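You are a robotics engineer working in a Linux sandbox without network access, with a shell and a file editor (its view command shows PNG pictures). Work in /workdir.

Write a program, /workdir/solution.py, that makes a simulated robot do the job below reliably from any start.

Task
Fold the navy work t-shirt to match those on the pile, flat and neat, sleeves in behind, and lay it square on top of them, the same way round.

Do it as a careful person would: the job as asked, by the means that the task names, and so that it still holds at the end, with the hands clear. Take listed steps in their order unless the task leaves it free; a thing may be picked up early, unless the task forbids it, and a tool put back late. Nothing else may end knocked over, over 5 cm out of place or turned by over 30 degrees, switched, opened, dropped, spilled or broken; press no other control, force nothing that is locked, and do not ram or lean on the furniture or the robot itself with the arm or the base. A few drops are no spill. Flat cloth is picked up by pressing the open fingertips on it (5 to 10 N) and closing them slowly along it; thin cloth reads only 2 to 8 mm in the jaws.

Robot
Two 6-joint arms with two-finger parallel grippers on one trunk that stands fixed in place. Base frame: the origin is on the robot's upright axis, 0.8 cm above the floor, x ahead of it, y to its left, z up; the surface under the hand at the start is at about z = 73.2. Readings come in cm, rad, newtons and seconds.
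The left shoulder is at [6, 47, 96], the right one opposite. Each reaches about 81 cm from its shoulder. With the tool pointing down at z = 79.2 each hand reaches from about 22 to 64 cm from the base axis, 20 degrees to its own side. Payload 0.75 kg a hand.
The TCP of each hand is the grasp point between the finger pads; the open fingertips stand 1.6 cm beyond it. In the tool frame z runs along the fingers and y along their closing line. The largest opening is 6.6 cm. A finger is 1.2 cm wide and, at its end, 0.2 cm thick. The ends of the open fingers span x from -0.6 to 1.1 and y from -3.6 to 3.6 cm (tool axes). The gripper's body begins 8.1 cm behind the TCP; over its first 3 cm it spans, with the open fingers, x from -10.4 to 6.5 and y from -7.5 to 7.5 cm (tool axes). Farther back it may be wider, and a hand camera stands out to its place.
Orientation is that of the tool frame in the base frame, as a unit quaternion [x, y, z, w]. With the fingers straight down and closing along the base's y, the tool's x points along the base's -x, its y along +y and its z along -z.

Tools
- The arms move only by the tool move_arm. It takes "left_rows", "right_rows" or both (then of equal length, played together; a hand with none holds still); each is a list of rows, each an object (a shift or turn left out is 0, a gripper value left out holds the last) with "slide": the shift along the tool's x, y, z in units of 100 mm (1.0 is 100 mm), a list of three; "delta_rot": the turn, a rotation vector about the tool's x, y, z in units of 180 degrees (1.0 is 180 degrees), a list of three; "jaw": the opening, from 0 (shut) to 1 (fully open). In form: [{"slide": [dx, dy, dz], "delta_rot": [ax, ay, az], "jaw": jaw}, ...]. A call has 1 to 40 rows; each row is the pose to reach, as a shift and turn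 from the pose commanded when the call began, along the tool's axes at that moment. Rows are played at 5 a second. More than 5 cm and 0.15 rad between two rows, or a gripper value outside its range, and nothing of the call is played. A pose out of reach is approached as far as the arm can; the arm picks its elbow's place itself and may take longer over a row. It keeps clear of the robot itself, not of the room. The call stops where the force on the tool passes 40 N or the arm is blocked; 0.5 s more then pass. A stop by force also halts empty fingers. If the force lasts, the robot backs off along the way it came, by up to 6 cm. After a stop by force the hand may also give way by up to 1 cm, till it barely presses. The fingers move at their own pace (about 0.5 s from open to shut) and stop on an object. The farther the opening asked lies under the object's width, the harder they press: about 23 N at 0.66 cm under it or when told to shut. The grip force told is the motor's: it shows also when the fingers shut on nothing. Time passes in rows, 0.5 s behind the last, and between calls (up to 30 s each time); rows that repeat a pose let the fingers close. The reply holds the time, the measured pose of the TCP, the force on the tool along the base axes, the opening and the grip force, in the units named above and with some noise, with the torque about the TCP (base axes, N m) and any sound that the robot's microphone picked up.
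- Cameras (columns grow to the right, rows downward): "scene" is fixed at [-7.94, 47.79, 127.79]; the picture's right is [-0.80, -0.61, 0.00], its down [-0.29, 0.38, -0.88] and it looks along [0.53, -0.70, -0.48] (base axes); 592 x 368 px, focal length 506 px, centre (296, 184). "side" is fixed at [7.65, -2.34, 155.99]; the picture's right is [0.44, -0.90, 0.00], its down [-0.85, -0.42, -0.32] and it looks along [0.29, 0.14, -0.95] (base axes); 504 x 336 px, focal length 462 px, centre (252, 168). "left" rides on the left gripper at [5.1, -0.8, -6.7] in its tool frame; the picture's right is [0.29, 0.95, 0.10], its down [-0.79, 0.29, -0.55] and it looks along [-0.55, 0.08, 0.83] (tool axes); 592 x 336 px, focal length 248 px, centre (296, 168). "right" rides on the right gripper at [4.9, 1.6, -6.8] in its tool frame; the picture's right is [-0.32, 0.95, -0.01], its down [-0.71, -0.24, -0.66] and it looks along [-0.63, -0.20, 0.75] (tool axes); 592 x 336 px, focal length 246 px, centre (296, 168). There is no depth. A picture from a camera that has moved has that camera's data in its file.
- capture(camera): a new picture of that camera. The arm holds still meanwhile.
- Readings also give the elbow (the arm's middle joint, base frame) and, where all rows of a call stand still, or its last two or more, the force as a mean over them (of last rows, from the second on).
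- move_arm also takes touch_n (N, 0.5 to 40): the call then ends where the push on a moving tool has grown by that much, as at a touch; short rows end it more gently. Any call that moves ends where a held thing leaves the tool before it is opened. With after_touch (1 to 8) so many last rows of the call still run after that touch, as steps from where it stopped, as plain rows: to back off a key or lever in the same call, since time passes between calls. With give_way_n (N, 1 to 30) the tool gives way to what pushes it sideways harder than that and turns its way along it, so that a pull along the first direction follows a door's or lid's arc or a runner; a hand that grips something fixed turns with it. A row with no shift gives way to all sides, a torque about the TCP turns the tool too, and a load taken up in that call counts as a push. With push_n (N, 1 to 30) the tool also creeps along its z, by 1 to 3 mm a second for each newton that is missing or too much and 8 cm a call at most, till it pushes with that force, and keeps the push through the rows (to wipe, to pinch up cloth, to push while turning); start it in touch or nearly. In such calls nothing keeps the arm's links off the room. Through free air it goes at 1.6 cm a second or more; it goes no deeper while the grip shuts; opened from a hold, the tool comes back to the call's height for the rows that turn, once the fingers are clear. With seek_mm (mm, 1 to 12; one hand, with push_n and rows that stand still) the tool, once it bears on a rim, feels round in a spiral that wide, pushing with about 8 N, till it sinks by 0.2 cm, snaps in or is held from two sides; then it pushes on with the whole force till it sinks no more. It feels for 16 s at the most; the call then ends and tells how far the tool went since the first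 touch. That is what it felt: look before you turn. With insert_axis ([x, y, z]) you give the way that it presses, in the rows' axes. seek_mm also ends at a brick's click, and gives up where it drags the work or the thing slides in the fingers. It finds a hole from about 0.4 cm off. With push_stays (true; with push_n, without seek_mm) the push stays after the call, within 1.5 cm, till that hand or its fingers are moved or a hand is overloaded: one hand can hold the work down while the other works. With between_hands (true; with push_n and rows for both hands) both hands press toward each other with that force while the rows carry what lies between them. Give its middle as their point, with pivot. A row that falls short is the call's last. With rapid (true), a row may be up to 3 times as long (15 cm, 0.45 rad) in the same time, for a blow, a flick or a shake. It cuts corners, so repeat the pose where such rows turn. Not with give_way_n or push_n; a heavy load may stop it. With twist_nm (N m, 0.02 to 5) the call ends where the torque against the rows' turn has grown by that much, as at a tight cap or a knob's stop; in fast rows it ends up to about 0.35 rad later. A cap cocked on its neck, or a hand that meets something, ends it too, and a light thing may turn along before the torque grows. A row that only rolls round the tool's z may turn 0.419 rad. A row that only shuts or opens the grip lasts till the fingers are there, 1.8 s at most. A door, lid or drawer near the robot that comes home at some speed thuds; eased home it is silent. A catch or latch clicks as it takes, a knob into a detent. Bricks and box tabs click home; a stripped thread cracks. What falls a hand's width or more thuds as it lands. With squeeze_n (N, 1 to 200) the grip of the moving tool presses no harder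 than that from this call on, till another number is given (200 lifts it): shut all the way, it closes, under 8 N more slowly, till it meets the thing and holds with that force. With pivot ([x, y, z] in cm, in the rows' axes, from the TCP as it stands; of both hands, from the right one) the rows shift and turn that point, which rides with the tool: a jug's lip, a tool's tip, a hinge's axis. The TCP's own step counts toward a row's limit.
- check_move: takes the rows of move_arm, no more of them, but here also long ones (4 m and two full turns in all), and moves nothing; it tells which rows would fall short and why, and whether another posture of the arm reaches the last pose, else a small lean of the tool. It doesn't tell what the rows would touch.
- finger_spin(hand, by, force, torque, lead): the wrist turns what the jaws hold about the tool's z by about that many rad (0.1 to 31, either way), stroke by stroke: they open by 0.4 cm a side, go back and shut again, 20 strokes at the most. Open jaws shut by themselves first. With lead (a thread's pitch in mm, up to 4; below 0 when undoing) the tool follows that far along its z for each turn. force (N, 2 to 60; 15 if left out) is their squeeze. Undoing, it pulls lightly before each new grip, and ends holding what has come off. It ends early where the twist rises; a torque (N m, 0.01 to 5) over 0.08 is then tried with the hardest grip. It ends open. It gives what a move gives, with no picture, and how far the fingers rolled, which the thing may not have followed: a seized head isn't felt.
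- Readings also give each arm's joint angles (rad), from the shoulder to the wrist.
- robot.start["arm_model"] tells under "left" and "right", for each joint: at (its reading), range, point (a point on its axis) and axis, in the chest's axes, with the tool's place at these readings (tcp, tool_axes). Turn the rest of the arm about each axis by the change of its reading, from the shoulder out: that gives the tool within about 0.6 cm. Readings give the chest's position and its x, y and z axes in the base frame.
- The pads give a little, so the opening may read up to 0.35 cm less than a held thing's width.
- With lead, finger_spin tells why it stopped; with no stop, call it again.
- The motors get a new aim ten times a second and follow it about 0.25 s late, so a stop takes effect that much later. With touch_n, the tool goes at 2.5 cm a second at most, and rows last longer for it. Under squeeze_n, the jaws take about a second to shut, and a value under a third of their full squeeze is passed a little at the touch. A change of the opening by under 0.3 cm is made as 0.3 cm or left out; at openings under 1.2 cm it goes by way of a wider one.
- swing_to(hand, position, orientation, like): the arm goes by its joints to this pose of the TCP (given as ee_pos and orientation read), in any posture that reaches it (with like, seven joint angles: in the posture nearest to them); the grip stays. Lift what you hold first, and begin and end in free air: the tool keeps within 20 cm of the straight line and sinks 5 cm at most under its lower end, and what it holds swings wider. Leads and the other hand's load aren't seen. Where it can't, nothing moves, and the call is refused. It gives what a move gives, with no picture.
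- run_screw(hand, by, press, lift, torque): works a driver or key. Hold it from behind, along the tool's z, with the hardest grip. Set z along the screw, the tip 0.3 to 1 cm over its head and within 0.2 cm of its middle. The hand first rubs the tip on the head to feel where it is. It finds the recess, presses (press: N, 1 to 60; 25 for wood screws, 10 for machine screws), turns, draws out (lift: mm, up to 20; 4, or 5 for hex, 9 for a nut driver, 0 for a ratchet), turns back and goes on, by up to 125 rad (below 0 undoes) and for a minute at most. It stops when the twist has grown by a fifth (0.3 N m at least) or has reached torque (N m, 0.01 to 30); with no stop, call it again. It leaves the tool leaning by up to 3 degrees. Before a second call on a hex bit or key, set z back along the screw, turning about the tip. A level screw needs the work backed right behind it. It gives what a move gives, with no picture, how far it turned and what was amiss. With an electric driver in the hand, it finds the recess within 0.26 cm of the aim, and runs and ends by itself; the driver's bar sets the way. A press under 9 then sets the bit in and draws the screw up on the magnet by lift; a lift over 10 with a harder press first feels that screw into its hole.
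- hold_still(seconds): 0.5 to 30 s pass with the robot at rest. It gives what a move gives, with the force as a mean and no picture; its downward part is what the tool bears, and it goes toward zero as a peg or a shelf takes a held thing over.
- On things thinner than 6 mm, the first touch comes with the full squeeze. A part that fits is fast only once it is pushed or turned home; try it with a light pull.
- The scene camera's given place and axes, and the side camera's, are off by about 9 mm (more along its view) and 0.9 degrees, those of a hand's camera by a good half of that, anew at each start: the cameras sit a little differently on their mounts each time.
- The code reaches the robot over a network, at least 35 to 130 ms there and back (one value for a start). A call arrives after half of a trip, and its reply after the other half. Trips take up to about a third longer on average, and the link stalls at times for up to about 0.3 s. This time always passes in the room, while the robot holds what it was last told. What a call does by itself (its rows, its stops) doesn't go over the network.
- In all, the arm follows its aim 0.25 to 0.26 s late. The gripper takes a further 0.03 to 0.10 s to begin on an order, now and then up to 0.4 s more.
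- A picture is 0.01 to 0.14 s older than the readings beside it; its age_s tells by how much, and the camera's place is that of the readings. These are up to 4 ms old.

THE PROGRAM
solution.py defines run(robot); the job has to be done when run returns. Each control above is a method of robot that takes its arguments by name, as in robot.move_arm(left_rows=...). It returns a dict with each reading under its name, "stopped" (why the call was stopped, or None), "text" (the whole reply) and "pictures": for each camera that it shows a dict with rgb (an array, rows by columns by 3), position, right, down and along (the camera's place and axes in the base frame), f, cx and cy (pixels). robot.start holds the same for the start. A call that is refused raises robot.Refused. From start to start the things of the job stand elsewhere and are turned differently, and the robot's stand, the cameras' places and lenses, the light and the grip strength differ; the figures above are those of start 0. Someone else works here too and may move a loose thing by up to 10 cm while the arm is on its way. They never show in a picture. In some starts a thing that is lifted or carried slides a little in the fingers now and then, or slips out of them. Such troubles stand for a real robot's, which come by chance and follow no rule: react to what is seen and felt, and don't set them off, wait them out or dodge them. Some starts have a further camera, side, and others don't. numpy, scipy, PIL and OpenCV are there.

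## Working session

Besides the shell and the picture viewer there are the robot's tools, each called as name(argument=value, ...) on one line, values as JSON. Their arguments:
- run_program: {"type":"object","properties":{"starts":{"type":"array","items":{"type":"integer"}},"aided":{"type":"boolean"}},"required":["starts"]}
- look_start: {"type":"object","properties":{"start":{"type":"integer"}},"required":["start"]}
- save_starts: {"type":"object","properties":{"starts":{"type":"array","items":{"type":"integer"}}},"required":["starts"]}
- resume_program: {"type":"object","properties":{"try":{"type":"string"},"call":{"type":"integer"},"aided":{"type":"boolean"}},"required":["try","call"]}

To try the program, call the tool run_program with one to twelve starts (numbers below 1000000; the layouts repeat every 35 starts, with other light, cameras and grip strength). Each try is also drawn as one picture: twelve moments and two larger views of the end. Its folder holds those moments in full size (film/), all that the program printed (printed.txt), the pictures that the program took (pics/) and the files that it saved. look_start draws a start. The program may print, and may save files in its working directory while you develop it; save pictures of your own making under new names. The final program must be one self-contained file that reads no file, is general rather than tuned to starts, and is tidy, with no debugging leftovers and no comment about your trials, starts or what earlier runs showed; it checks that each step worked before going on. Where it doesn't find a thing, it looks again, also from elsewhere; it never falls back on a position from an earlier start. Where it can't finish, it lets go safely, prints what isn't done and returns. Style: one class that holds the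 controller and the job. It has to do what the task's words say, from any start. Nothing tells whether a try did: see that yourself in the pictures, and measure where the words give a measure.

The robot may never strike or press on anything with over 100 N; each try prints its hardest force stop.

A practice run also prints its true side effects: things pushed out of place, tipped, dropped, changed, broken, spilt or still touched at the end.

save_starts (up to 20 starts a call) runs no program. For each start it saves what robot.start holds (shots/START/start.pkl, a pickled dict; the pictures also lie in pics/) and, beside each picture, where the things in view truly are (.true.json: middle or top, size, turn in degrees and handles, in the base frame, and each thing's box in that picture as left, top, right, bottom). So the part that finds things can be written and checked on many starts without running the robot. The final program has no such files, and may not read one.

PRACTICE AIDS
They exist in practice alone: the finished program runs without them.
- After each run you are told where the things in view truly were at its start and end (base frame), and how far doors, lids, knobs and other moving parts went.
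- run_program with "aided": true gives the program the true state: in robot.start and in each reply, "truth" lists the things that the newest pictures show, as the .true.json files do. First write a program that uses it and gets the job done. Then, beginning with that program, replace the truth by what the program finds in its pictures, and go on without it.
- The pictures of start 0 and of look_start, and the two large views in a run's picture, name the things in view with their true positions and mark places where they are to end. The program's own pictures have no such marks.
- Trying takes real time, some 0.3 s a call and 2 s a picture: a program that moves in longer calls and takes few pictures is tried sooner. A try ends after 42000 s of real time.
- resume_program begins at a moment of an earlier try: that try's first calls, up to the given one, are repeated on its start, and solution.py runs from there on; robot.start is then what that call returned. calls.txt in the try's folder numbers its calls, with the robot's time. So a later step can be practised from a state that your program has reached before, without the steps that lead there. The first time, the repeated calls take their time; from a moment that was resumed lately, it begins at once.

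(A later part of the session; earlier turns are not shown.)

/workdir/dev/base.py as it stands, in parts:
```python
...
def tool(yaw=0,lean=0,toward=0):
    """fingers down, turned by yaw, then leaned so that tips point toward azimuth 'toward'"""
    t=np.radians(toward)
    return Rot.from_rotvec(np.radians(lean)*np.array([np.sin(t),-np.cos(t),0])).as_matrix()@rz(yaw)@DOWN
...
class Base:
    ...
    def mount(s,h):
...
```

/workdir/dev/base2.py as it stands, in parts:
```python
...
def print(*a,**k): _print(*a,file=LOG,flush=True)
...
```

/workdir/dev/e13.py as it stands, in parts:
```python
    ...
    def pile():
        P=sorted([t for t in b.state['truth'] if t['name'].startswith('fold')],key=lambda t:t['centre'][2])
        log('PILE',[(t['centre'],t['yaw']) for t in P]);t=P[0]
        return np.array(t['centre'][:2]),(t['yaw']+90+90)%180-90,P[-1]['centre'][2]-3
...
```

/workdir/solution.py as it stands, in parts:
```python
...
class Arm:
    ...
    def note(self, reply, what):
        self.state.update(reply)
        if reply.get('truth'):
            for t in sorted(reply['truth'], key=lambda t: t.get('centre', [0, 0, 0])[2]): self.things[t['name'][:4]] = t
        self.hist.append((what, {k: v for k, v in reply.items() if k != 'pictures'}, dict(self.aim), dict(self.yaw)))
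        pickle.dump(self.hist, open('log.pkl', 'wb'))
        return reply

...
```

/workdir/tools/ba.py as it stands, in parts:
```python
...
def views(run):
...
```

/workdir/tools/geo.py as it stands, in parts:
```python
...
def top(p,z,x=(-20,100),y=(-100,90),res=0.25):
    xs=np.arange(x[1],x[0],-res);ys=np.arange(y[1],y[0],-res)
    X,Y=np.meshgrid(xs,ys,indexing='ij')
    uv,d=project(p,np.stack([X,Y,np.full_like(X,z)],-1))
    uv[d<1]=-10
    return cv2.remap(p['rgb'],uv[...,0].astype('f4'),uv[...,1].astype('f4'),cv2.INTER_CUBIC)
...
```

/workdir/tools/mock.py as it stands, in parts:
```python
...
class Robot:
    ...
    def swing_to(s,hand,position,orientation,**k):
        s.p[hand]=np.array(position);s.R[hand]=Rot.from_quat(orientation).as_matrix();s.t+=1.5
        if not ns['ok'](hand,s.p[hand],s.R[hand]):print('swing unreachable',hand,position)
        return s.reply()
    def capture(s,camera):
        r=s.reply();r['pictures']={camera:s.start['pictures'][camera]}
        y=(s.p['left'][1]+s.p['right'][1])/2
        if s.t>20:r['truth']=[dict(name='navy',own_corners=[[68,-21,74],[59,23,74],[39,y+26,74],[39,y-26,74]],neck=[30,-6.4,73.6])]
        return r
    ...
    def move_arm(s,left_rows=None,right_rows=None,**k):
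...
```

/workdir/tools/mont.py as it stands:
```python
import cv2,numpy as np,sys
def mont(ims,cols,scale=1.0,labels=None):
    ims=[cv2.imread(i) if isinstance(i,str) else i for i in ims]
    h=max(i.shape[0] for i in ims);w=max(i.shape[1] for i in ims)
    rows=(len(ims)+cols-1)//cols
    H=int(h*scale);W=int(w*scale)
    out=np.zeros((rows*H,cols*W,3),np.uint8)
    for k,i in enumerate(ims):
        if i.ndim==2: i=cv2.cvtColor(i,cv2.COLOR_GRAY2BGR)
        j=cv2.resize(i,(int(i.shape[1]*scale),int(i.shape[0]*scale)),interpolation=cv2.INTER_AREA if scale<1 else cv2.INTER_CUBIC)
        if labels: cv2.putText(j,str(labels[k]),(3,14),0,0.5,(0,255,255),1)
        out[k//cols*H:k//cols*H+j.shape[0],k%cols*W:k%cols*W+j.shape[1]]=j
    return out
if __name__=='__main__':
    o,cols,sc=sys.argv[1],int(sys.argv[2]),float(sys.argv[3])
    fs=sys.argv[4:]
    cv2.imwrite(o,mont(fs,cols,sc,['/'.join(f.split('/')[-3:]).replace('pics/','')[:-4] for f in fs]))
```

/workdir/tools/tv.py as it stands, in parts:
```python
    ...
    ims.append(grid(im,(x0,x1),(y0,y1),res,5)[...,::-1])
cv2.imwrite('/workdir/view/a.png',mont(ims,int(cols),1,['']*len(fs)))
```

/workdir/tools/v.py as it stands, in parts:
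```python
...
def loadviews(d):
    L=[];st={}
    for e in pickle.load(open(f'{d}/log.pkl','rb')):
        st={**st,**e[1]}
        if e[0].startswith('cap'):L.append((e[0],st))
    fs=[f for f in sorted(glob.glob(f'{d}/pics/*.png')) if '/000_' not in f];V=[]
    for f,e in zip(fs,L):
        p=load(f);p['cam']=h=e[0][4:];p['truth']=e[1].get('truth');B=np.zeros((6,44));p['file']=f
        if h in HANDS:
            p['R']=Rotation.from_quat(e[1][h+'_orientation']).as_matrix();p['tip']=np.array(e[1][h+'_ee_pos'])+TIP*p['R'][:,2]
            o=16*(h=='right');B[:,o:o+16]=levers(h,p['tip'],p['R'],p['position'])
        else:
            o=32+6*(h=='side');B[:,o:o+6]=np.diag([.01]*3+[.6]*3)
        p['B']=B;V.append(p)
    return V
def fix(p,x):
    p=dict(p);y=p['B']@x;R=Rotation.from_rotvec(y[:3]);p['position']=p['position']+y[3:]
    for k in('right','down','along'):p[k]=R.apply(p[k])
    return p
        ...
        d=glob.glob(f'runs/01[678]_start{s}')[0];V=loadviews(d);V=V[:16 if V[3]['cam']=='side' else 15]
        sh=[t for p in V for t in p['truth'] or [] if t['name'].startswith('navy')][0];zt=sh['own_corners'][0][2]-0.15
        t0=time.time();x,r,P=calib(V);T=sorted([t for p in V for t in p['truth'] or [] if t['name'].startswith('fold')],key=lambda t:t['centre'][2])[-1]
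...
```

```bash
mkdir -p /workdir/src; cd /workdir; cat > src/1_head.py <<'E'
"""Folds a crumpled t-shirt like those on the pile and lays it square on top of them.

Lengths are in cm and headings in degrees, in the base frame; heights count from the table top.
"""
import itertools

import cv2
import numpy as np
from scipy import ndimage
from scipy.optimize import least_squares
from scipy.spatial.transform import Rotation

# The robot: arm lengths, the beam that carries the arms, and points round a gripper (tool axes, from the finger tips).
HANDS = ('left', 'right')
SIDE = {'left': 1, 'right': -1}
SHOULDER = {'left': np.array([6., 47., 96.]), 'right': np.array([6., -47., 96.])}
UPPER, FORE, WRIST, TIP, ELBOW_OFFSET, REACH = 30.59, 30.0, 19.98, 1.6, 0.197, 59.2
BEAM_X, BEAM_Z = 18.2, 87.2
HULL = np.array([*itertools.product((-10.4, -2, 6.5), (-7.5, 0, 7.5), (-9.7, -12.7)),
                 *itertools.product((-4, 4), (-4, 4), (-17, -21.6))])
UP = np.array([0., 0., 1.])

# Likely size of the errors that calibration finds. Arm: joint zeros, joint give, camera mount. Fixed camera: its pose.
ARM_DOUBT = np.r_[np.radians([.5, .5, .7, 2.5, 1.5, 3, .4, .4, 1.5, 1, .4, .4, .4]), .3, .3, .3]
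FIXED_DOUBT = np.diag([.01, .01, .01, .8, .8, .8])
ERRORS = {'left': slice(0, 16), 'right': slice(16, 32), 'scene': slice(32, 38), 'side': slice(38, 44)}

# The chart, a view of the table from straight above: its columns run along x, its rows along y.
CELL, ORIGIN, CHART = 0.2, np.array([6., -80.]), (440, 750)

# The shirt, lying flat.
HEM, LENGTH, COLLAR = 46.5, 69., 14.


class Setback(Exception):
    """A step has not worked."""


def unit(v):
    return np.asarray(v, float) / max(np.linalg.norm(v), 1e-9)


def heading(angle):
    return np.array([np.cos(np.radians(angle)), np.sin(np.radians(angle))])


def bearing(v):
    return np.degrees(np.arctan2(v[1], v[0]))


def wrap(angle):
    return (angle + 180) % 360 - 180


def offset(point, angle, ahead, left=0.):
    """The place so far ahead and to the left of point, for someone who faces along angle."""
    return np.asarray(point[:2], float) + ahead * heading(angle) + left * heading(angle + 90)


def disk(radius):
    size = 2 * int(round(radius / CELL)) + 1
    return cv2.getStructuringElement(cv2.MORPH_ELLIPSE, (size, size))


def places(mask):
    """Where the set cells of a chart lie."""
    return ORIGIN + CELL * np.argwhere(mask)[:, ::-1]


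def sample(chart, points):
    """What a chart holds at these places."""
    cells = np.clip(np.rint((np.asarray(points) - ORIGIN) / CELL).astype(int), 0, np.array(CHART) - 1)
    return chart[cells[..., 1], cells[..., 0]]


def attitude(yaw, lean=0., toward=0.):
    """Tool axes: fingers down, turned by yaw, then leaned with the tips toward a bearing."""
    lean, toward = np.radians(lean), np.radians(toward)
    tilt = np.stack([lean * np.sin(toward), -lean * np.cos(toward), 0 * lean * toward], -1)
    turn = Rotation.from_rotvec(tilt) * Rotation.from_euler('z', yaw, degrees=True)
    return turn.as_matrix() @ np.diag([-1., 1., -1.])


def arm_shape(hand, tip, along):
    """For tools that point along these ways: wrist from the shoulder, upper arm's angle from upright, forearm's way."""
    wrist = tip - (WRIST + TIP) * along - SHOULDER[hand]
    span, out = np.linalg.norm(wrist, axis=1), np.hypot(wrist[:, 0], wrist[:, 1])
    bend = np.arccos(np.clip((span ** 2 - UPPER ** 2 - FORE ** 2) / (2 * UPPER * FORE), -1, 1))
    upper = np.arctan2(out, wrist[:, 2]) - np.arctan2(FORE * np.sin(bend), UPPER + FORE * np.cos(bend))
    return wrist, upper, np.c_[(np.sin(upper + bend) / out)[:, None] * wrist[:, :2], np.cos(upper + bend)]


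def strain(hand, tip, axes, floor):
    """How far each attitude is from being usable with the finger tips at tip; 0 where it is."""
    wrist, upper, fore = arm_shape(hand, tip, axes[:, :, 2])
    pitch = np.arccos(np.clip((fore * axes[:, :, 2]).sum(1), -1, 1))
    hull = tip + np.einsum('nij,kj->nki', axes, HULL)
    beam = np.minimum(BEAM_X - hull[..., 0], BEAM_Z - hull[..., 2]).max(1)
    over = [np.linalg.norm(wrist, axis=1) - REACH, 20 * (upper - ELBOW_OFFSET - 1.17), 10 * (pitch - 2.08), beam,
            floor + 2.0 - hull[..., 2].min(1)]
    return np.maximum(over, 0).sum(0)


def posture(hand, tip, yaw, floor, level=False):
    """The least leaning attitude that reaches tip, and its strain. level keeps both fingers equally high."""
    if level:
        lean = np.arange(-40., 48.)
        toward, cost = np.full(len(lean), float(yaw)), abs(lean)
    else:
        lean, side = (g.ravel() for g in np.meshgrid(np.arange(0., 110., 2.), np.arange(-180., 180., 15.)))
        toward, cost = bearing(tip - SHOULDER[hand]) + side, lean * (1 + abs(side) / 300)
    axes = attitude(yaw, lean, toward)
    bad = strain(hand, tip, axes, floor)
    best = np.argmin(1e4 * bad + cost)
    return axes[best], bad[best]


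def levers(hand, tip, axes, point):
    """How each of an arm's errors turns (rows 0 to 2) and shifts (rows 3 to 5) a point that rides on its tool."""
    (wrist,), _, (fore,) = arm_shape(hand, tip, axes[None, :, 2])
    across = unit(np.cross(UP, wrist))
    pitch = np.cross(fore, axes[:, 2])
    pitch = unit(pitch * np.sign(pitch @ across) + 0.05 * across)
    hinges = np.array([UP, across, across, fore, pitch, axes[:, 2]])
    pivots = SHOULDER[hand] + np.array([0 * UP, 0 * UP, wrist - FORE * fore, wrist, wrist, wrist])
    joints = np.hstack([hinges, np.cross(hinges, point - pivots)]).T
    load = np.cross(hinges, tip - pivots)[:, 2] / [1, 50, 40, 10, 10, 1]
    return np.hstack([joints, (joints * load)[:, 1:5], np.kron(np.eye(2), axes)]) * ARM_DOUBT


E
cat > src/2_motion.py <<'E'
class ShirtFolder:
    """The controller and the job."""

    def __init__(self, robot):
        self.robot = robot
        self.state = dict(robot.start)
        self.errors = np.zeros(ERRORS['side'].stop)
        self.sent = {h: self.reading(h) for h in HANDS}
        self.aim = dict(self.sent)
        self.yaw = dict.fromkeys(HANDS, 0.)
        self.table = 74.
        self.edge = self.size = self.height = self.home = self.pile = None

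    # ---------------------------------------------------------------- moving

    def reading(self, hand):
        """The finger tips and the tool's axes as the motors tell them."""
        axes = Rotation.from_quat(self.state[hand + '_orientation']).as_matrix()
        return np.array(self.state[hand + '_ee_pos']) + TIP * axes[:, 2], axes

    def amend(self, hand, pose, sign):
        """Turns a pose as read into the true one (sign 1), or a true one into what to ask for (sign -1)."""
        tip, axes = pose
        change = sign * levers(hand, tip, axes, tip)[:, :10] @ self.errors[ERRORS[hand]][:10]
        return tip + change[3:], Rotation.from_rotvec(change[:3]).as_matrix() @ axes

    def tip(self, hand):
        return self.amend(hand, self.reading(hand), 1)[0]

    def lag(self, hand):
        return self.aim[hand][0] - self.tip(hand)

    def holds(self, hand):
        return 0.08 < self.state[hand + '_gripper_width'] < 2

    def reaches(self, hand, place, height, yaw, level=False):
        return posture(hand, np.r_[place, self.table + height], yaw, self.table, level)[1] == 0

    def swing(self, hand, tip, axes, yaw):
        """Takes an empty hand through free air to a pose."""
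        pose = self.amend(hand, (np.array(tip, float), axes), -1)
        self.state.update(self.robot.swing_to(hand=hand, position=(pose[0] - TIP * pose[1][:, 2]).tolist(),
                                              orientation=Rotation.from_matrix(pose[1]).as_quat().tolist()))
        self.sent[hand], self.aim[hand], self.yaw[hand] = pose, (np.array(tip, float), axes), yaw
        self.arrived([hand])

    def arrived(self, hands):
        """Raises a setback if the last move has ended early."""
        self.rep('move', hands)  #D
        why = self.state['stopped'] or next((k for k in self.state if 'out of reach' in k), None)
        if why:
            self.state = {k: v for k, v in self.state.items() if 'out of reach' not in k}
            for hand in hands:
                self.sent[hand] = self.reading(hand)
                self.aim[hand] = self.amend(hand, self.sent[hand], 1)
            raise Setback(f'a move ended early ({why})')

    def glide(self, goals, step=4.5, jaw=None, hold=0, **options):
        """Moves along straight lines, step a row. goals: for each hand equally many (finger tips, tool axes)."""
        paths = {h: [self.sent[h]] for h in goals}
        for poses in zip(*goals.values()):
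            ends = {h: self.amend(h, pose, -1) for h, pose in zip(goals, poses)}
            moves = {h: (tip - paths[h][-1][0], Rotation.from_matrix(axes @ paths[h][-1][1].T).as_rotvec())
                     for h, (tip, axes) in ends.items()}
            count = 1 + int(max(max(np.linalg.norm(shift) / step, np.linalg.norm(turn) / 0.14) - 0.02
                                for shift, turn in moves.values()))
            for h, (shift, turn) in moves.items():
                tip, axes = paths[h][-1]
                paths[h] += [(tip + t * shift, Rotation.from_rotvec(t * turn).as_matrix() @ axes)
                             for t in np.arange(1, count + 1) / count]
        paths = {h: path[1:] + path[-1:] * hold for h, path in paths.items()}
        self.aim.update({h: poses[-1] for h, poses in goals.items()})
        grip = {} if jaw is None else {'jaw': float(jaw)}
        for first in range(0, max(map(len, paths.values())), 40):
            rows = {}
            for h, path in paths.items():
                (tip0, axes0), part = self.sent[h], path[first:first + 40]
                rows[h + '_rows'] = [
                    {'slide': (axes0.T @ (tip - tip0 - TIP * (axes - axes0)[:, 2]) / 10).tolist(),
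                     'delta_rot': (Rotation.from_matrix(axes0.T @ axes).as_rotvec() / np.pi).tolist(), **grip}
                    for tip, axes in part]
            self.state.update(self.robot.move_arm(**rows, **options))
            self.sent.update({h: path[:first + 40][-1] for h, path in paths.items()})
            self.arrived(list(goals))

    def go(self, ways, step=4.5, **options):
        """ways: for each hand equally many (x, y, height[, yaw]). The tools lean only as far as they must."""
        at = {h: np.r_[self.aim[h][0], self.yaw[h]] for h in ways}
        goals = {h: [] for h in ways}
        for points in zip(*ways.values()):
            ends = {h: np.r_[p, at[h][3]][:4] + [0, 0, self.table, 0] for h, p in zip(ways, points)}
            count = 1 + int(max(max(np.linalg.norm((ends[h] - at[h])[:3]) / (2 * step), abs(ends[h] - at[h])[3] / 45)
                                for h in ways))
            for h, t in itertools.product(ways, np.arange(1, count + 1) / count):
                *tip, yaw = at[h] + t * (ends[h] - at[h])
                goals[h].append((np.array(tip), posture(h, np.array(tip), yaw, self.table)[0]))
                if (b := strain(h, np.array(tip), goals[h][-1][1][None], self.table)[0]) > 0: log('  !! strain', h, np.array(tip), b)  #D
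            at = ends
        self.yaw.update({h: at[h][3] for h in ways})
        self.glide(goals, step, **options)

    def carry(self, ways, **options):
        """Moves the hands that hold the shirt, and checks that they still do."""
        self.go(ways, **options)
        if not all(map(self.holds, ways)):
            raise Setback('the shirt has slipped out of the fingers')

    def press(self, spots, height=0., jaw=0., level=True, force=5.):
        """Sets the finger tips down on what lies at about that height. spots: for each hand (place, yaw)."""
        poses = {}
        for h, (place, yaw) in spots.items():
            tip = np.r_[place, self.table + height]
            axes, bad = posture(h, tip, yaw, self.table + height, level)
            if bad > 0.8:
                raise Setback(f'the {h} hand cannot reach {np.round(place)}')
            poses[h] = (tip + UP * max(-1.1 * axes[2, 0], 0.6 * axes[2, 0]), axes)
        self.go({h: [(*place, height + 11, yaw)] for h, (place, yaw) in spots.items()}, jaw=jaw)
        self.glide({h: [(tip + 6 * UP, axes), (tip + 2 * UP, axes)] for h, (tip, axes) in poses.items()})
        free = {h: self.state[h + '_force'][2] for h in spots}
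        poses = {h: (tip + self.lag(h) * [0.7, 0.7, 0], axes) for h, (tip, axes) in poses.items()}
        self.glide({h: [(tip + d * UP, axes) for d in (1.6, 0.9, 0.15)] for h, (tip, axes) in poses.items()})
        for _ in range(10):
            lack = {h: force + free[h] - self.state[h + '_force'][2] for h in spots}
            deeper = {h: [(self.aim[h][0] - UP * (0.25 + min(f, 6) / 15), self.aim[h][1])]
                      for h, f in lack.items() if f > 0}
            if not deeper:
                return
            self.glide(deeper)
        raise Setback('the finger tips have met nothing')

    def pinch(self, spots, opening=0.55):
        """Pinches up flat cloth. spots: for each hand (place, yaw)."""
        self.press(spots, jaw=opening)
        self.glide({h: [self.aim[h]] for h in spots}, jaw=0, squeeze_n=60)
        if not all(map(self.holds, spots)):
            raise Setback('a pinch has caught no cloth')

    def let_go(self, ways, opening=0.45):
        """Opens the hands and lifts them off. ways: for each hand the level shift with which it leaves."""
        goals = {}
        for h, way in ways.items():
            tip, axes = self.aim[h]
            end = tip + np.r_[2 * way, 10]
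            goals[h] = [(tip, axes), (tip + np.r_[0.6 * way, 0.8], axes), (tip + np.r_[way, 2.5], axes),
                        (end, posture(h, end, self.yaw[h], self.table)[0])]
        self.glide(goals, jaw=opening)

    def feel(self, place, height):
        """The z of the surface at a place, by touch."""
        self.press({'right': (place, 0.)}, height + 0.6, jaw=0.2, level=False)
        z = self.tip('right')[2]
        self.go({'right': [(*place, 14)]})
        return z

E
cat > src/3_vision.py <<'E'
    # ---------------------------------------------------------------- seeing

    def shoot(self, camera):
        """A picture, with how the robot's errors bear on the pose of its camera."""
        view = dict(self.robot.capture(camera=camera)['pictures'][camera])
        view['position'] = np.array(view['position'], float)
        view['levers'] = np.zeros((6, len(self.errors)))
        view['levers'][:, ERRORS[camera]] = (levers(camera, *self.reading(camera), view['position'])
                                             if camera in HANDS else FIXED_DOUBT)
        self.keep(view, camera)  #D
        return view

    def look(self, spots, height=40.):
        """Pictures from above. spots: for each hand the place that it is to see."""
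        goals = {}
        for h, spot in spots.items():
            way = np.asarray(spot, float) - SHOULDER[h][:2]
            for lean in (15., 10., 5., 0., -6., -12.):
                out = np.linalg.norm(way) + 5 - lean / 6 - height * np.tan(np.radians(24 - lean))
                tip = np.r_[offset(SHOULDER[h], bearing(way), np.clip(out, 26, 46)), self.table + height - 8]
                tip[0] = max(tip[0], 27)
                axes = attitude(bearing(way), lean, bearing(way) + 180)
                if strain(h, tip, axes[None], self.table)[0] == 0:
                    break
            goals[h], self.yaw[h] = [(tip, axes)], bearing(way)
        self.glide(goals, jaw=1, hold=1)
        return [self.shoot(h) for h in spots]

    def flatten(self, view, image, height):
        """Draws an image of a view onto the chart, as if all that it shows lay at that height."""
        change = view['levers'] @ self.errors
        axes = Rotation.from_rotvec(change[:3]).apply([view['right'], view['down'], view['along']])
        lens = np.array([[view['f'], 0, view['cx']], [0, view['f'], view['cy']], [0, 0, 1]])
        plane = np.c_[[CELL, 0, 0], [0, CELL, 0], np.r_[ORIGIN, self.table + height] - view['position'] - change[3:]]
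        return cv2.warpPerspective(image, lens @ axes @ plane, CHART, flags=cv2.INTER_LINEAR | cv2.WARP_INVERSE_MAP)

    def colours(self, view, height):
        """Charts of where one view shows navy cloth, and where something light: the table, or the print."""
        rgb = self.flatten(view, cv2.GaussianBlur(np.float32(view['rgb']), (0, 0), 0.7), height)
        some = rgb[::6, ::6].reshape(-1, 3)
        some = some[some.min(1) > 0]
        if len(some) < 50:
            return np.zeros((2, *rgb.shape[:2]), bool)
        white = np.median(some[some.min(1) >= np.percentile(some.min(1), 92)], 0)
        red, green, blue = cv2.split(rgb / white + np.float32(0.03))
        navy = np.uint8((blue > 1.3 * red) & (blue > 1.2 * green))
        navy = cv2.dilate(cv2.morphologyEx(navy, cv2.MORPH_OPEN, disk(CELL)), disk(CELL)) > 0
        return navy, green > 0.6

    def chart(self, views, height=0.4):
        """Charts of the cloth, of the bare table round it and of the light print on it, as the views agree on them."""
        navy, light = np.any([self.colours(view, height) for view in views], 0)
        cloth = cv2.morphologyEx(np.uint8(navy), cv2.MORPH_CLOSE, disk(0.6)) > 0
        cloth = ndimage.binary_fill_holes(cloth & ~light)
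        self.show(views, height, cloth, light)  #D
        return cloth, light & ~cloth, light & cloth

    def landmarks(self, view):
        """Marks on the cloth that can be found again in other views: chart places, rays as read, descriptions."""
        grey = np.log(self.flatten(view, np.float32(view['rgb']).mean(2), 3) + 12)
        grey = np.uint8(np.clip(128 + 170 * (grey - cv2.GaussianBlur(grey, (0, 0), 12)), 0, 255))
        near = cv2.morphologyEx(np.uint8(self.colours(view, 3)[0]), cv2.MORPH_CLOSE, np.ones((31, 31)))
        sift = cv2.SIFT_create(600, contrastThreshold=0.02)
        marks = {k.pt: cv2.KeyPoint(*k.pt, k.size, 0, k.response, k.octave)
                 for k in sift.detect(grey, cv2.dilate(near, disk(0.4)))}
        if len(marks) < 6:
            return None
        marks, looks = sift.compute(grey, list(marks.values()))
        spots = ORIGIN + CELL * np.array([k.pt for k in marks])
        rays = np.c_[spots, np.full(len(spots), self.table + 3)] - view['position']
        return spots, rays / np.linalg.norm(rays, axis=1)[:, None], np.sqrt(looks / looks.sum(1)[:, None])

    def calibrate(self, views):
        """Finds the errors of arms and cameras, and a first table height, by making the views' rays meet."""
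        self.errors[:] = 0
        found = [(i, marks) for i, marks in enumerate(map(self.landmarks, views)) if marks]
        pairs = []
        for (i, (spots_i, rays_i, looks_i)), (j, (spots_j, rays_j, looks_j)) in itertools.combinations(found, 2):
            unlike = np.sqrt(np.maximum(2 - 2 * looks_i @ looks_j.T, 0))
            unlike[np.linalg.norm(spots_i[:, None] - spots_j, axis=2) > 14] = 9
            match, (best, second) = unlike.argmin(1), np.sort(unlike, 1)[:, :2].T
            good = np.flatnonzero((best < np.minimum(0.78 * second, 0.5)) & (best == unlike.min(0)[match]))
            if len(good) >= 6:
                pairs += [(i, j, rays_i[k], rays_j[match[k]]) for k in good[::max(1, len(good) // 30)]]
        if len(pairs) < 200:
            return False
        i, j, rays_i, rays_j = map(np.array, zip(*pairs))
        effects, cameras = np.array([v['levers'] for v in views]), np.array([v['position'] for v in views])

        def meet(errors):
            change = effects @ errors
            turns, eyes = Rotation.from_rotvec(change[:, :3]), cameras + change[:, 3:]
            a, b, base = turns[i].apply(rays_i), turns[j].apply(rays_j), eyes[j] - eyes[i]
            normal, off_a, off_b = np.cross(a, b), np.cross(base, a), np.cross(base, b)
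            miss = (normal * base).sum(1) / np.sqrt((off_a ** 2 + off_b ** 2).sum(1))
            return miss, eyes[i, 2] + a[:, 2] * (off_b * normal).sum(1) / (normal ** 2).sum(1)

        def costs(errors, scale):
            miss = meet(errors)[0] / scale
            return np.r_[np.sign(miss) * np.sqrt(2 * np.log1p(miss ** 2 / 2)), errors]

        for scale in (0.05, 0.015, 0.004):
            self.errors = least_squares(costs, self.errors, args=(scale,), max_nfev=25).x
        miss, z = meet(self.errors)
        self.table = np.percentile(z[abs(miss) < 0.005], 10) - 0.6
        self.aim = {h: self.amend(h, self.sent[h], 1) for h in HANDS}
        log('calibrated', len(miss), 'inliers %.2f' % np.mean(abs(miss) < 0.008), 'z', np.percentile(z[abs(miss) < 0.005], [5, 10, 50]))  #D
        return np.mean(abs(miss) < 0.008) > 0.75

    @staticmethod
    def outline(mask):
        """The border of the largest patch of a chart, counterclockwise, a point each CELL."""
        contours = cv2.findContours(np.uint8(mask), cv2.RETR_EXTERNAL, cv2.CHAIN_APPROX_NONE)[0]
        border = max(contours, key=cv2.contourArea, default=())
        if len(border) < 200:
            raise Setback('the cloth is not in sight')
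        line = ORIGIN + CELL * border[::1 if cv2.contourArea(border, True) > 0 else -1, 0]
        line = ndimage.gaussian_filter1d(line, 1, axis=0, mode='wrap')
        run = np.r_[0, np.cumsum(np.linalg.norm(np.diff(line, axis=0), axis=1))]
        return np.transpose([np.interp(np.arange(0, run[-1], CELL), run, c) for c in line.T])

    @staticmethod
    def corners(line, bare, least):
        """The indices at which an outline turns outward by at least that angle, with bare table round it."""
        span = int(1.6 / CELL)
        before, after = line - np.roll(line, span, 0), np.roll(line, -span, 0) - line
        turn = wrap(bearing(after.T) - bearing(before.T))
        peaks = np.flatnonzero((turn > least) & (turn == ndimage.maximum_filter1d(turn, 2 * span, mode='wrap')))
        clear = sample(cv2.dilate(np.uint8(bare), disk(0.8)), line)
        return [k for k in peaks if clear.take(range(k - span, k + span), mode='wrap').mean() > 0.85]

    @staticmethod
    def patches(cloth):
        """The separate things in a chart of cloth, also where they touch, the largest first."""
        cores, count = ndimage.label(ndimage.distance_transform_edt(cloth) > 9 / CELL)
        gap, nearest = ndimage.distance_transform_edt(cores == 0, return_indices=True)
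        owner = cores[tuple(nearest)] * (cloth & (gap < 25 / CELL))
        return sorted((owner == k + 1 for k in range(count)), key=np.sum, reverse=True)

E
cat > src/9_debug.py <<'E'


import os, pickle, time, traceback, json
np.set_printoptions(precision=2, suppress=True, linewidth=160)
LIVE = '/runs/' in os.getcwd() or 'mock' in os.getcwd()
LOG = open('log.txt', 'w') if LIVE else None
def log(*a): print(*a, file=LOG, flush=True)
START = int(os.getcwd().split('start')[-1].split('_')[0]) if 'start' in os.getcwd() else -1
_V = json.load(open('/workdir/src/var.json')) if os.path.exists('/workdir/src/var.json') else {}
VAR = {**_V.get('all', {}), **_V.get(str(START), {})}
def var(name, default): return VAR.get(name, default)


class Tap:
    def __init__(s, robot): s.r = robot; s.start = robot.start; s.Refused = robot.Refused; s.n = 0; s.things = {}; s.see(robot.start)
    def see(s, r):
        for t in sorted(r.get('truth') or [], key=lambda t: t.get('centre', [0, 0, 0])[2]): s.things[t['name'][:4]] = t
    def __getattr__(s, k):
        def f(**kw):
            r = getattr(s.r, k)(**kw); s.n += 1; s.see(r); return r
        return f


class Debug(ShirtFolder):
    def __init__(s, robot):
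        s.t0 = time.time(); s.views = []; s.nshow = 0; s.stage = ''; s.im = None; s.out = ''
        super().__init__(Tap(robot))
    def mark(s, name):
        s.stage = name; log(f'=== {name} t={s.state["time_s"]:.1f} real={time.time()-s.t0:.0f} #{s.robot.n}')
        if var('stop', '') == name: raise KeyboardInterrupt
    def rep(s, what, hands):
        o = f"[{time.time()-s.t0:5.0f} t={s.state['time_s']:.1f} #{s.robot.n}] {s.state['stopped'] or ''}"
        for h in hands:
            o += f" | {h[0]} {(s.tip(h)-s.table*UP).round(1)} e={(-s.lag(h)).round(1)} ln={np.degrees(np.arccos(min(1,-s.aim[h][1][2,2]))):.0f} F={np.round(s.state[h+'_force']).astype(int)} w={s.state[h+'_gripper_width']}"
        log(' '.join(o.split()))
    def keep(s, view, cam):
        view.update(cam=cam, n=s.robot.n, stage=s.stage, things=dict(s.robot.things))
        os.makedirs('v', exist_ok=True)
        pickle.dump(dict(view={k: v for k, v in view.items() if k != 'rgb'}, me={k: v for k, v in vars(s).items() if k not in ('robot', 'state', 'views', 'im')}), open(f'v/{s.robot.n:03d}_{cam}.pkl', 'wb'))
    def spy(s, *cams):
        for c in cams or ('side',):
            if c in s.robot.start['pictures']: s.shoot(c)
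    def truth(s):
        t = s.robot.things.get('navy', {}); p = s.robot.things.get('fold', {})
        log('truth', {k: t[k] for k in t if k not in ('name', 'box')}, 'pile', p.get('centre'), p.get('yaw', -90) + 90)
    def show(s, views, height, cloth, light):
        S = W = 0
        for v in views[-4:]:
            im = s.flatten(v, np.float32(v['rgb']), height); n, l = s.colours(v, height)
            if l.sum() < 50: continue
            w = (n | l) / (1 + (((np.indices(n.shape)[::-1].transpose(1, 2, 0) * CELL + ORIGIN - v['position'][:2]) ** 2).sum(2) / 200)) ** 6 + 1e-9 * (im.sum(2) > 0)
            S = S + im / np.median(im[l][::9], 0) * w[..., None]; W = W + w
        im = np.uint8(255 * np.clip(1.5 * S / (W + 1e-20)[..., None], 0, 1))[..., ::-1].copy()
        im[cloth & ~ndimage.binary_erosion(cloth)] = (0, 200, 0)
        s.im = im; s.nshow += 1; s.dots([])
    def dots(s, pts, colour=(0, 0, 255), closed=False):
        P = [tuple(np.rint((np.asarray(p)[:2] - ORIGIN) / CELL).astype(int).tolist()) for p in pts]
        if closed: cv2.polylines(s.im, [np.array(P)], True, colour, 1)
        else:
            for p in P: cv2.circle(s.im, p, 2, colour, -1)
        cv2.imwrite(f'{s.out}c{s.nshow:02d}_{s.stage}.png', s.im.transpose(1, 0, 2)[::-1, ::-1])


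def run(robot):
    job = Debug(robot); log('VAR', VAR)
    try: job.run()
    except KeyboardInterrupt: pass
    except Exception: log(traceback.format_exc()); raise
E
cat > tools/build.sh <<'E'
#!/bin/bash
# build.sh [final]
cd /workdir
if [ "$1" = final ]; then cat src/[1-8]_*.py | grep -v '#D$' > solution.py; else cat src/[1-9]_*.py > solution.py; fi
cat src/[1-9]_*.py > /workdir/tools/dbg.py
python3 -m py_compile solution.py
E
chmod +x tools/build.sh; tools/build.sh
cat > /tmp/t.py <<'E'
import sys;sys.path.insert(0,'tools')
import v as old,glob
from dbg import *
class R:
    Refused=Exception
for s in map(int,sys.argv[1:]):
    d=glob.glob(f'runs/01[678]_start{s}')[0];V=old.loadviews(d);V=V[:16 if V[3]['cam']=='side' else 15]
    r=R();r.start=pickle.load(open(d+'/start.pkl','rb'));j=Debug(r)
    for p in V:
        p['levers']=np.zeros((6,44));h=p['cam'];p['levers'][:,ERRORS[h]]=levers(h,p['tip'],p['R'],p['position']) if h in HANDS else FIXED_DOUBT
    D=pickle.load(open(f'/tmp/cal{s}.pkl','rb'));print(s,round(D['zt'],2),end=' ');ok=j.calibrate(V)
    D.update(V=V,errors=j.errors,table=j.table,start=r.start);pickle.dump(D,open(f'/tmp/new{s}.pkl','wb'))
E
(OMP_NUM_THREADS=1 python3 /tmp/t.py $(seq 0 17) > /tmp/a.txt 2>&1 & OMP_NUM_THREADS=1 python3 /tmp/t.py $(seq 18 34) > /tmp/b.txt 2>&1; wait); cat /tmp/a.txt /tmp/b.txt | tr -d '[]' | awk '{printf "%s:%s %s %.1f %.1f %.1f | ", $1,$4,$6,$8-$2,$9-$2,$10-$2} NR%4==0{print ""}'
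```

```text
0:1360 0.91 -0.1 0.4 2.6 | 1:1880 0.90 0.0 0.5 3.0 | 2:1090 0.88 0.1 0.9 3.0 | 3:1566 0.88 0.2 0.6 2.8 | 
4:1502 0.88 0.1 0.6 2.8 | 5:1606 0.89 -0.4 0.0 2.5 | 6:1601 0.92 0.5 1.0 3.1 | 7:1640 0.86 0.7 1.0 3.2 | 
8:2037 0.88 -0.6 -0.0 2.5 | 9:2053 0.89 0.1 0.9 3.0 | 10:1791 0.90 0.3 0.8 3.1 | 11:1731 0.90 0.4 1.0 3.1 | 
12:1593 0.88 -0.1 0.4 2.7 | 13:1904 0.90 0.5 0.9 3.3 | 14:1108 0.90 -0.6 0.0 2.4 | 15:1813 0.91 0.0 0.5 2.8 | 
16:1922 0.89 0.1 0.6 2.9 | 17:1973 0.90 -0.5 -0.0 2.6 | 18:1234 0.90 1.4 2.0 4.3 | 19:1336 0.87 -0.1 0.3 2.7 | 
20:1957 0.89 0.4 0.8 3.2 | 21:1527 0.89 -0.2 0.2 2.9 | 22:1873 0.89 -0.0 0.6 3.0 | 23:1806 0.90 0.0 0.4 2.8 | 
24:1099 0.89 -0.1 0.4 2.8 | 25:1407 0.87 0.5 0.9 3.1 | 26:2128 0.91 -0.0 0.5 2.9 | 27:1214 0.89 0.2 0.7 3.0 | 
28:1486 0.90 0.3 1.0 3.3 | 29:1622 0.89 0.2 0.6 3.0 | 30:1847 0.92 0.3 0.8 3.2 | 31:1752 0.89 0.2 1.0 3.1 | 
32:1152 0.88 0.4 0.8 3.2 | 33:1608 0.88 0.6 1.4 3.4 | 34:1516 0.89 0.2 0.9 2.9 | 
```

```bash
cd /workdir; cat > src/4_find.py <<'E'
    # ---------------------------------------------------------------- finding

    def find_edge(self, views):
        """The table's near edge, as x over y."""
        cloth, bare, _ = self.chart(views, 0)
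        top = cv2.morphologyEx(np.uint8(cloth | bare), cv2.MORPH_CLOSE, disk(1))
        line = self.outline(cv2.morphologyEx(top, cv2.MORPH_OPEN, disk(3)))
        ys = [y for y in range(-40, 41, 2) if np.any(abs(line[:, 1] - y) < 0.5)]
        near = np.float32([(line[abs(line[:, 1] - y) < 0.5, 0].min(), y) for y in ys])
        dx, dy, x, y = cv2.fitLine(near, cv2.DIST_L1, 0, 0.01, 0.01).ravel()
        return np.poly1d([dx / dy, x - y * dx / dy])

    def measure_pile(self, views):
        """Middle, collar's heading and size (length, width) of the pile: the patch that is all but a rectangle."""
        for patch in self.patches(self.chart(views, 2.5)[0]):
            line = self.outline(patch)
            middle, size, angle = cv2.minAreaRect(np.float32(line))
            if patch.sum() * CELL ** 2 > 0.85 * np.prod(size) and 20 < min(size) and 1.15 < max(size) / min(size) < 1.6:
                angle += 90 * (size[0] < size[1])
                angle += 180 * ((places(patch).mean(0) - middle) @ heading(angle) > 0)
                return np.array(middle), wrap(angle), np.array([max(size), min(size)])
        return None

    def match_pile(self, views, middle, angle):
        """The pose, near the given one, at which the pile's rectangle fits the pictures best, and how well it fits."""
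        cloth, bare, _ = self.chart(views, 2.5)
        t = np.linspace(-0.85, 0.85, 12)
        rim = np.concatenate([np.c_[t, 0 * t + s][:, ::d] for s in (-1, 1) for d in (1, -1)])
        outward = np.trunc(rim)
        rim = rim * self.size / 2
        collar = outward[:, 0] > 0
        inner = np.r_[rim - outward * np.where(collar, 5, 0.7)[:, None], rim * 0.5]
        outer = rim + outward * np.where(collar, -0.5, 0.3)[:, None]
        cloth, bare = (cv2.GaussianBlur(np.float32(m), (0, 0), 2) for m in (cloth, bare))
        for step, count in ((0.8, 18), (0.15, 8)):
            grid = middle + step * np.array(list(itertools.product(range(-count, count + 1), repeat=2)))
            fits = []
            for a in angle + 2 * step * np.arange(-count, count + 1):
                turn = np.array([heading(a), heading(a + 90)])
                inside, outside = grid[:, None] + inner @ turn, grid[:, None] + outer @ turn
                score = sample(bare, outside).mean(1) + sample(cloth - 2 * bare, inside).mean(1) - 1
                fits.append((score.max(), a, grid[score.argmax()]))
            fit, angle, middle = max(fits, key=lambda f: f[0])
        self.dots([offset(middle, angle, *(self.size / 2 * s)) for s in ((1, 1), (1, -1), (-1, -1), (-1, 1))], closed=True)  #D
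        return middle, angle, fit

    def hem_corners(self, views):
        """The two sharp corners of the heap that lie most toward the robot, well apart: for each hand its own."""
        cloth, bare, _ = self.chart(views)
        heaps = [patch for patch in self.patches(cloth) if not sample(patch, self.pile[0])]
        line = self.outline(heaps[0] if heaps else 0 * cloth)
        corners = line[self.corners(line, bare, 60)]
        self.dots(corners, (0, 255, 255))  #D
        pairs = [(a, b) for a, b in itertools.permutations(corners, 2)
                 if HEM / 2 < np.linalg.norm(a - b) < HEM + 2 and abs(bearing(a - b) - 90) < 70]
        if not pairs:
            raise Setback('the corners of the hem are not in sight')
        return dict(zip(HANDS, min(pairs, key=lambda pair: sum(p[0] - self.edge(p[1]) for p in pair))))

E
tools/build.sh; cat > /tmp/t.py <<'E'
import sys;sys.path.insert(0,'tools')
from dbg import *
from mont import mont
class R:
    Refused=Exception
ims=[]
for s in map(int,sys.argv[1:]):
    D=pickle.load(open(f'/tmp/new{s}.pkl','rb'));r=R();r.start=D['start'];j=Debug(r);j.out='/tmp/';j.errors=D['errors'];j.table=D['table'];V=[p for p in D['V'] if p['cam'] in HANDS]
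    j.show=lambda v,h,c,l:setattr(j,'im',np.dstack([c*200,l*120,l*120]).astype('u1'))
    j.edge=j.find_edge(V);p=j.measure_pile(V);o=f'{s} edge {j.edge(0):.0f} {j.edge(45):.0f}'
    T=D['pile']
    if p:
        j.size=p[2];t0=time.time();m=j.match_pile(V[-2:]+V[1:2],p[0]+[5,-6],p[1]+9)
        o+=f" pile {p[0]-T['centre'][:2]} {p[1]-T['yaw']-90:.0f} {p[2].round(1)} m {m[0]-T['centre'][:2]} {m[1]-T['yaw']-90:.0f} {m[2]:.2f} {time.time()-t0:.1f}s"
    j.pile=(np.array(T['centre'][:2]),0)
    try:
        c=j.hem_corners(V);t=np.array(D['sh']['own_corners'])[:,:2];o+=f" hem {(c['right']-t[0]).round(1)} {(c['left']-t[1]).round(1)}";j.dots(c.values())
    except Setback as e:o+=str(e)
    print(o);ims.append(j.im.transpose(1,0,2)[::-1,::-1][70:420,80:720].copy())
cv2.imwrite('view/a.png',mont(ims[:6],2,1,sys.argv[1:]))
E
python3 /tmp/t.py $(seq 0 34)
```

```text
0 edge 18 15 pile [-0.38  0.2 ] 0 [34.4 28.4] m [-0.18  0.1 ] 0 0.42 0.2s hem [0.7 0.7] [-0.  -0.4]
1 edge 27 31 pile [-0.85 -1.07] -1 [35.1 28.4] m [-1.1  -0.82] -3 0.44 0.2s hem [ 0.9 -0.2] [ 0.8 -1.4]
2 edge 18 18 pile [ 0.01 -0.19] -1 [34.9 28.2] m [-0.09 -0.44] -0 0.61 0.2s hem [ 1.5 -0.8] [ 0.7 -0.7]
3 edge 17 17 pile [-0.78 -0.69] -0 [35.8 28.6] m [-1.03 -0.44] -1 0.52 0.2s hem [0.2 0.2] [-0.  -0.3]
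4 edge 24 29 pile [-0.17 -0.14] 1 [34.7 28.1] m [-0.27 -0.24] 0 0.55 0.2s hem [1.2 0.3] [ 0.7 -0.5]
5 edge 24 22 pile [-0.61 -0.38] -2 [36.  28.8] m [-0.56 -0.48] -1 0.59 0.2s hem [0.4 0.1] [ 0.3 -0.4]
6 edge 22 24 pile [-1.28 -0.74] 0 [34.3 28. ] m [-1.53 -0.64] -2 0.50 0.2s hem [0.2 0.3] [ 0.1 -1.2]
7 edge 19 22 pile [-0.46  0.67] -1 [35.1 29.9] m [0.29 0.72] -2 0.28 0.2s hem [ 0.7 -0.1] [ 0.4 -0.5]
8 edge 19 23 pile [-0.61 -0.32] 1 [35.4 28.4] m [-0.71 -0.07] 0 0.62 0.2s hem [ 0.4 -0.2] [-0.1 -0.5]
9 edge 18 17 pile [-0.08 -0.55] -0 [34.8 28.4] m [-0.18 -0.45] 0 0.51 0.2s hem [1.1 0.9] [ 1.4 -0.6]
10 edge 25 26 pile [-0.78  0.12] -0 [35.3 28.6] m [-0.58  0.07] 0 0.56 0.2s hem [0.8 0.6] [ 0.4 -0.4]
11 edge 17 16 pile [-0.97  0.37] -1 [34.9 28.2] m [-0.92  0.42] -1 0.60 0.2s hem [0.4 0.8] [-0.1 -0.6]
12 edge 22 19 pile [-0.42 -1.21] -1 [35.4 28.1] m [-0.37 -1.31] -1 0.63 0.2s hem [0.7 0.1] [ 0.8 -0.7]
13 edge 27 24 pile [-0.27 -0.71] -2 [36.3 28.6] m [-0.07 -0.61] -3 0.60 0.2s hem [ 0.9 -0.3] [ 0.9 -0.9]
14 edge 33 74 hem [ 0.3 -0.8] [-0.4 -1.1]
15 edge 21 18 pile [-1.14  0.37] -1 [35.5 28.4] m [-1.09  0.42] -1 0.63 0.2s hem [0.2 0.8] [ 0.  -0.3]
16 edge 17 17 pile [-1.06 -0.88] -0 [35.7 28.9] m [ 0.74 -0.48] -3 0.43 0.2s hem [0.2 0.2] [ 0.3 -0.6]
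17 edge 24 19 pile [-1.29 -0.49] 0 [35.3 28.7] m [-1.24 -0.09] -1 0.55 0.2s hem [-0.1  0.4] [9.5 6.2]
18 edge 19 21 pile [ 0.04 -0.12] 1 [35.3 28.2] m [0.09 0.13] -1 0.58 0.2s hem [1.1 0.9] [ 0.7 -0.4]
19 edge 25 29 pile [-0.27  0.19] -1 [36.  28.5] m [-0.22  0.29] -0 0.59 0.2s hem [0.5 0.3] [-0.2 -0.1]
20 edge 25 23 pile [-0.45  0.02] -1 [36.  28.4] m [-0.25  0.27] -2 0.62 0.2s hem [0.6 0.7] [ 0.4 -0.4]
21 edge 17 16 pile [-0.7  -0.12] 0 [36.1 28.5] m [-0.5  -0.02] -0 0.58 0.2s hem [0.5 0.6] [-0.1 -0.2]
22 edge 21 19 pile [-0.01  0.03] -1 [35.9 29. ] m [ 0.04 -0.02] -1 0.55 0.2s hem [0.8 0.7] [ 0.9 -0.6]
23 edge 25 30 pile [-0.33  0.92] -2 [35.4 30.6] m [-0.28  0.82] -3 0.40 0.2s hem [0.6 0.5] [ 0.4 -0.5]
24 edge 33 73 hem [-0.  -0.9] [-0.4 -1.3]
25 edge 18 20 pile [-0.1  -0.46] 2 [35.4 28.6] m [-0.2  -0.06] -1 0.58 0.2s hem [0.8 0.8] [0.7 0. ]
26 edge 17 17 pile [-0.08 -0.17] -1 [35.4 28.7] m [-0.03 -0.07] -2 0.48 0.2s hem [1.3 0.6] [ 1.2 -0.3]Traceback (most recent call last):
  File "/tmp/t.py", line 10, in <module>
    j.edge=j.find_edge(V);p=j.measure_pile(V);o=f'{s} edge {j.edge(0):.0f} {j.edge(45):.0f}'
                            ~~~~~~~~~~~~~~^^^
  File "/workdir/tools/dbg.py", line 439, in measure_pile
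    line = self.outline(patch)
  File "/workdir/tools/dbg.py", line 400, in outline
    raise Setback('the cloth is not in sight')
dbg.Setback: the cloth is not in sight
```

```bash
cd /workdir; cat > /tmp/c.py <<'E'
import sys;sys.path.insert(0,'tools')
from v import *
from mont import mont
ims=[]
for s in(21,26,33,20,31,19):
    D=pickle.load(open(f'/tmp/cal{s}.pkl','rb'));zt=D['zt'];p=fix(loadviews(glob.glob(f'runs/01[678]_start{s}')[0])[-1],D['x'])
    P=sorted([t for t in p['truth'] if t['name'].startswith('fold')],key=lambda t:t['centre'][2]);c=P[1]['centre'];X,Y=(c[0]-22,c[0]+22),(c[1]-20,c[1]+20)
    im=top(p,zt+3.1,X,Y,.1);im=(255*np.clip(im/170.,0,1)**.8).astype('u1')[...,::-1].copy()
    for t,col in zip(P,((0,255,255),(0,0,255))):
        a=t['yaw']+90;Q=[np.array(t['centre'][:2])+i*18.6*heading(a)+k*14.3*heading(a+90) for i,k in((1,1),(1,-1),(-1,-1),(-1,1))]
        cv2.polylines(im,[np.array([(int((Y[1]-q[1])/.1),int((X[1]-q[0])/.1)) for q in Q])],True,col,1)
    ims.append(im)
print(P)
cv2.imwrite('view/a.png',mont(ims,3,1))
E
python3 /tmp/c.py
```

```text
[{'name': 'folded work t-shirt', 'centre': [49.0, -43.3, 75.6], 'size': [28.6, 37.2, 2.0], 'yaw': -107.0, 'tilt': 0, 'foot_top_z': [74.3, 76.8]}, {'name': 'folded work t-shirt', 'centre': [48.8, -42.2, 77.6], 'size': [28.6, 37.2, 2.0], 'yaw': -104.0, 'tilt': 0, 'foot_top_z': [76.6, 78.6]}]
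```

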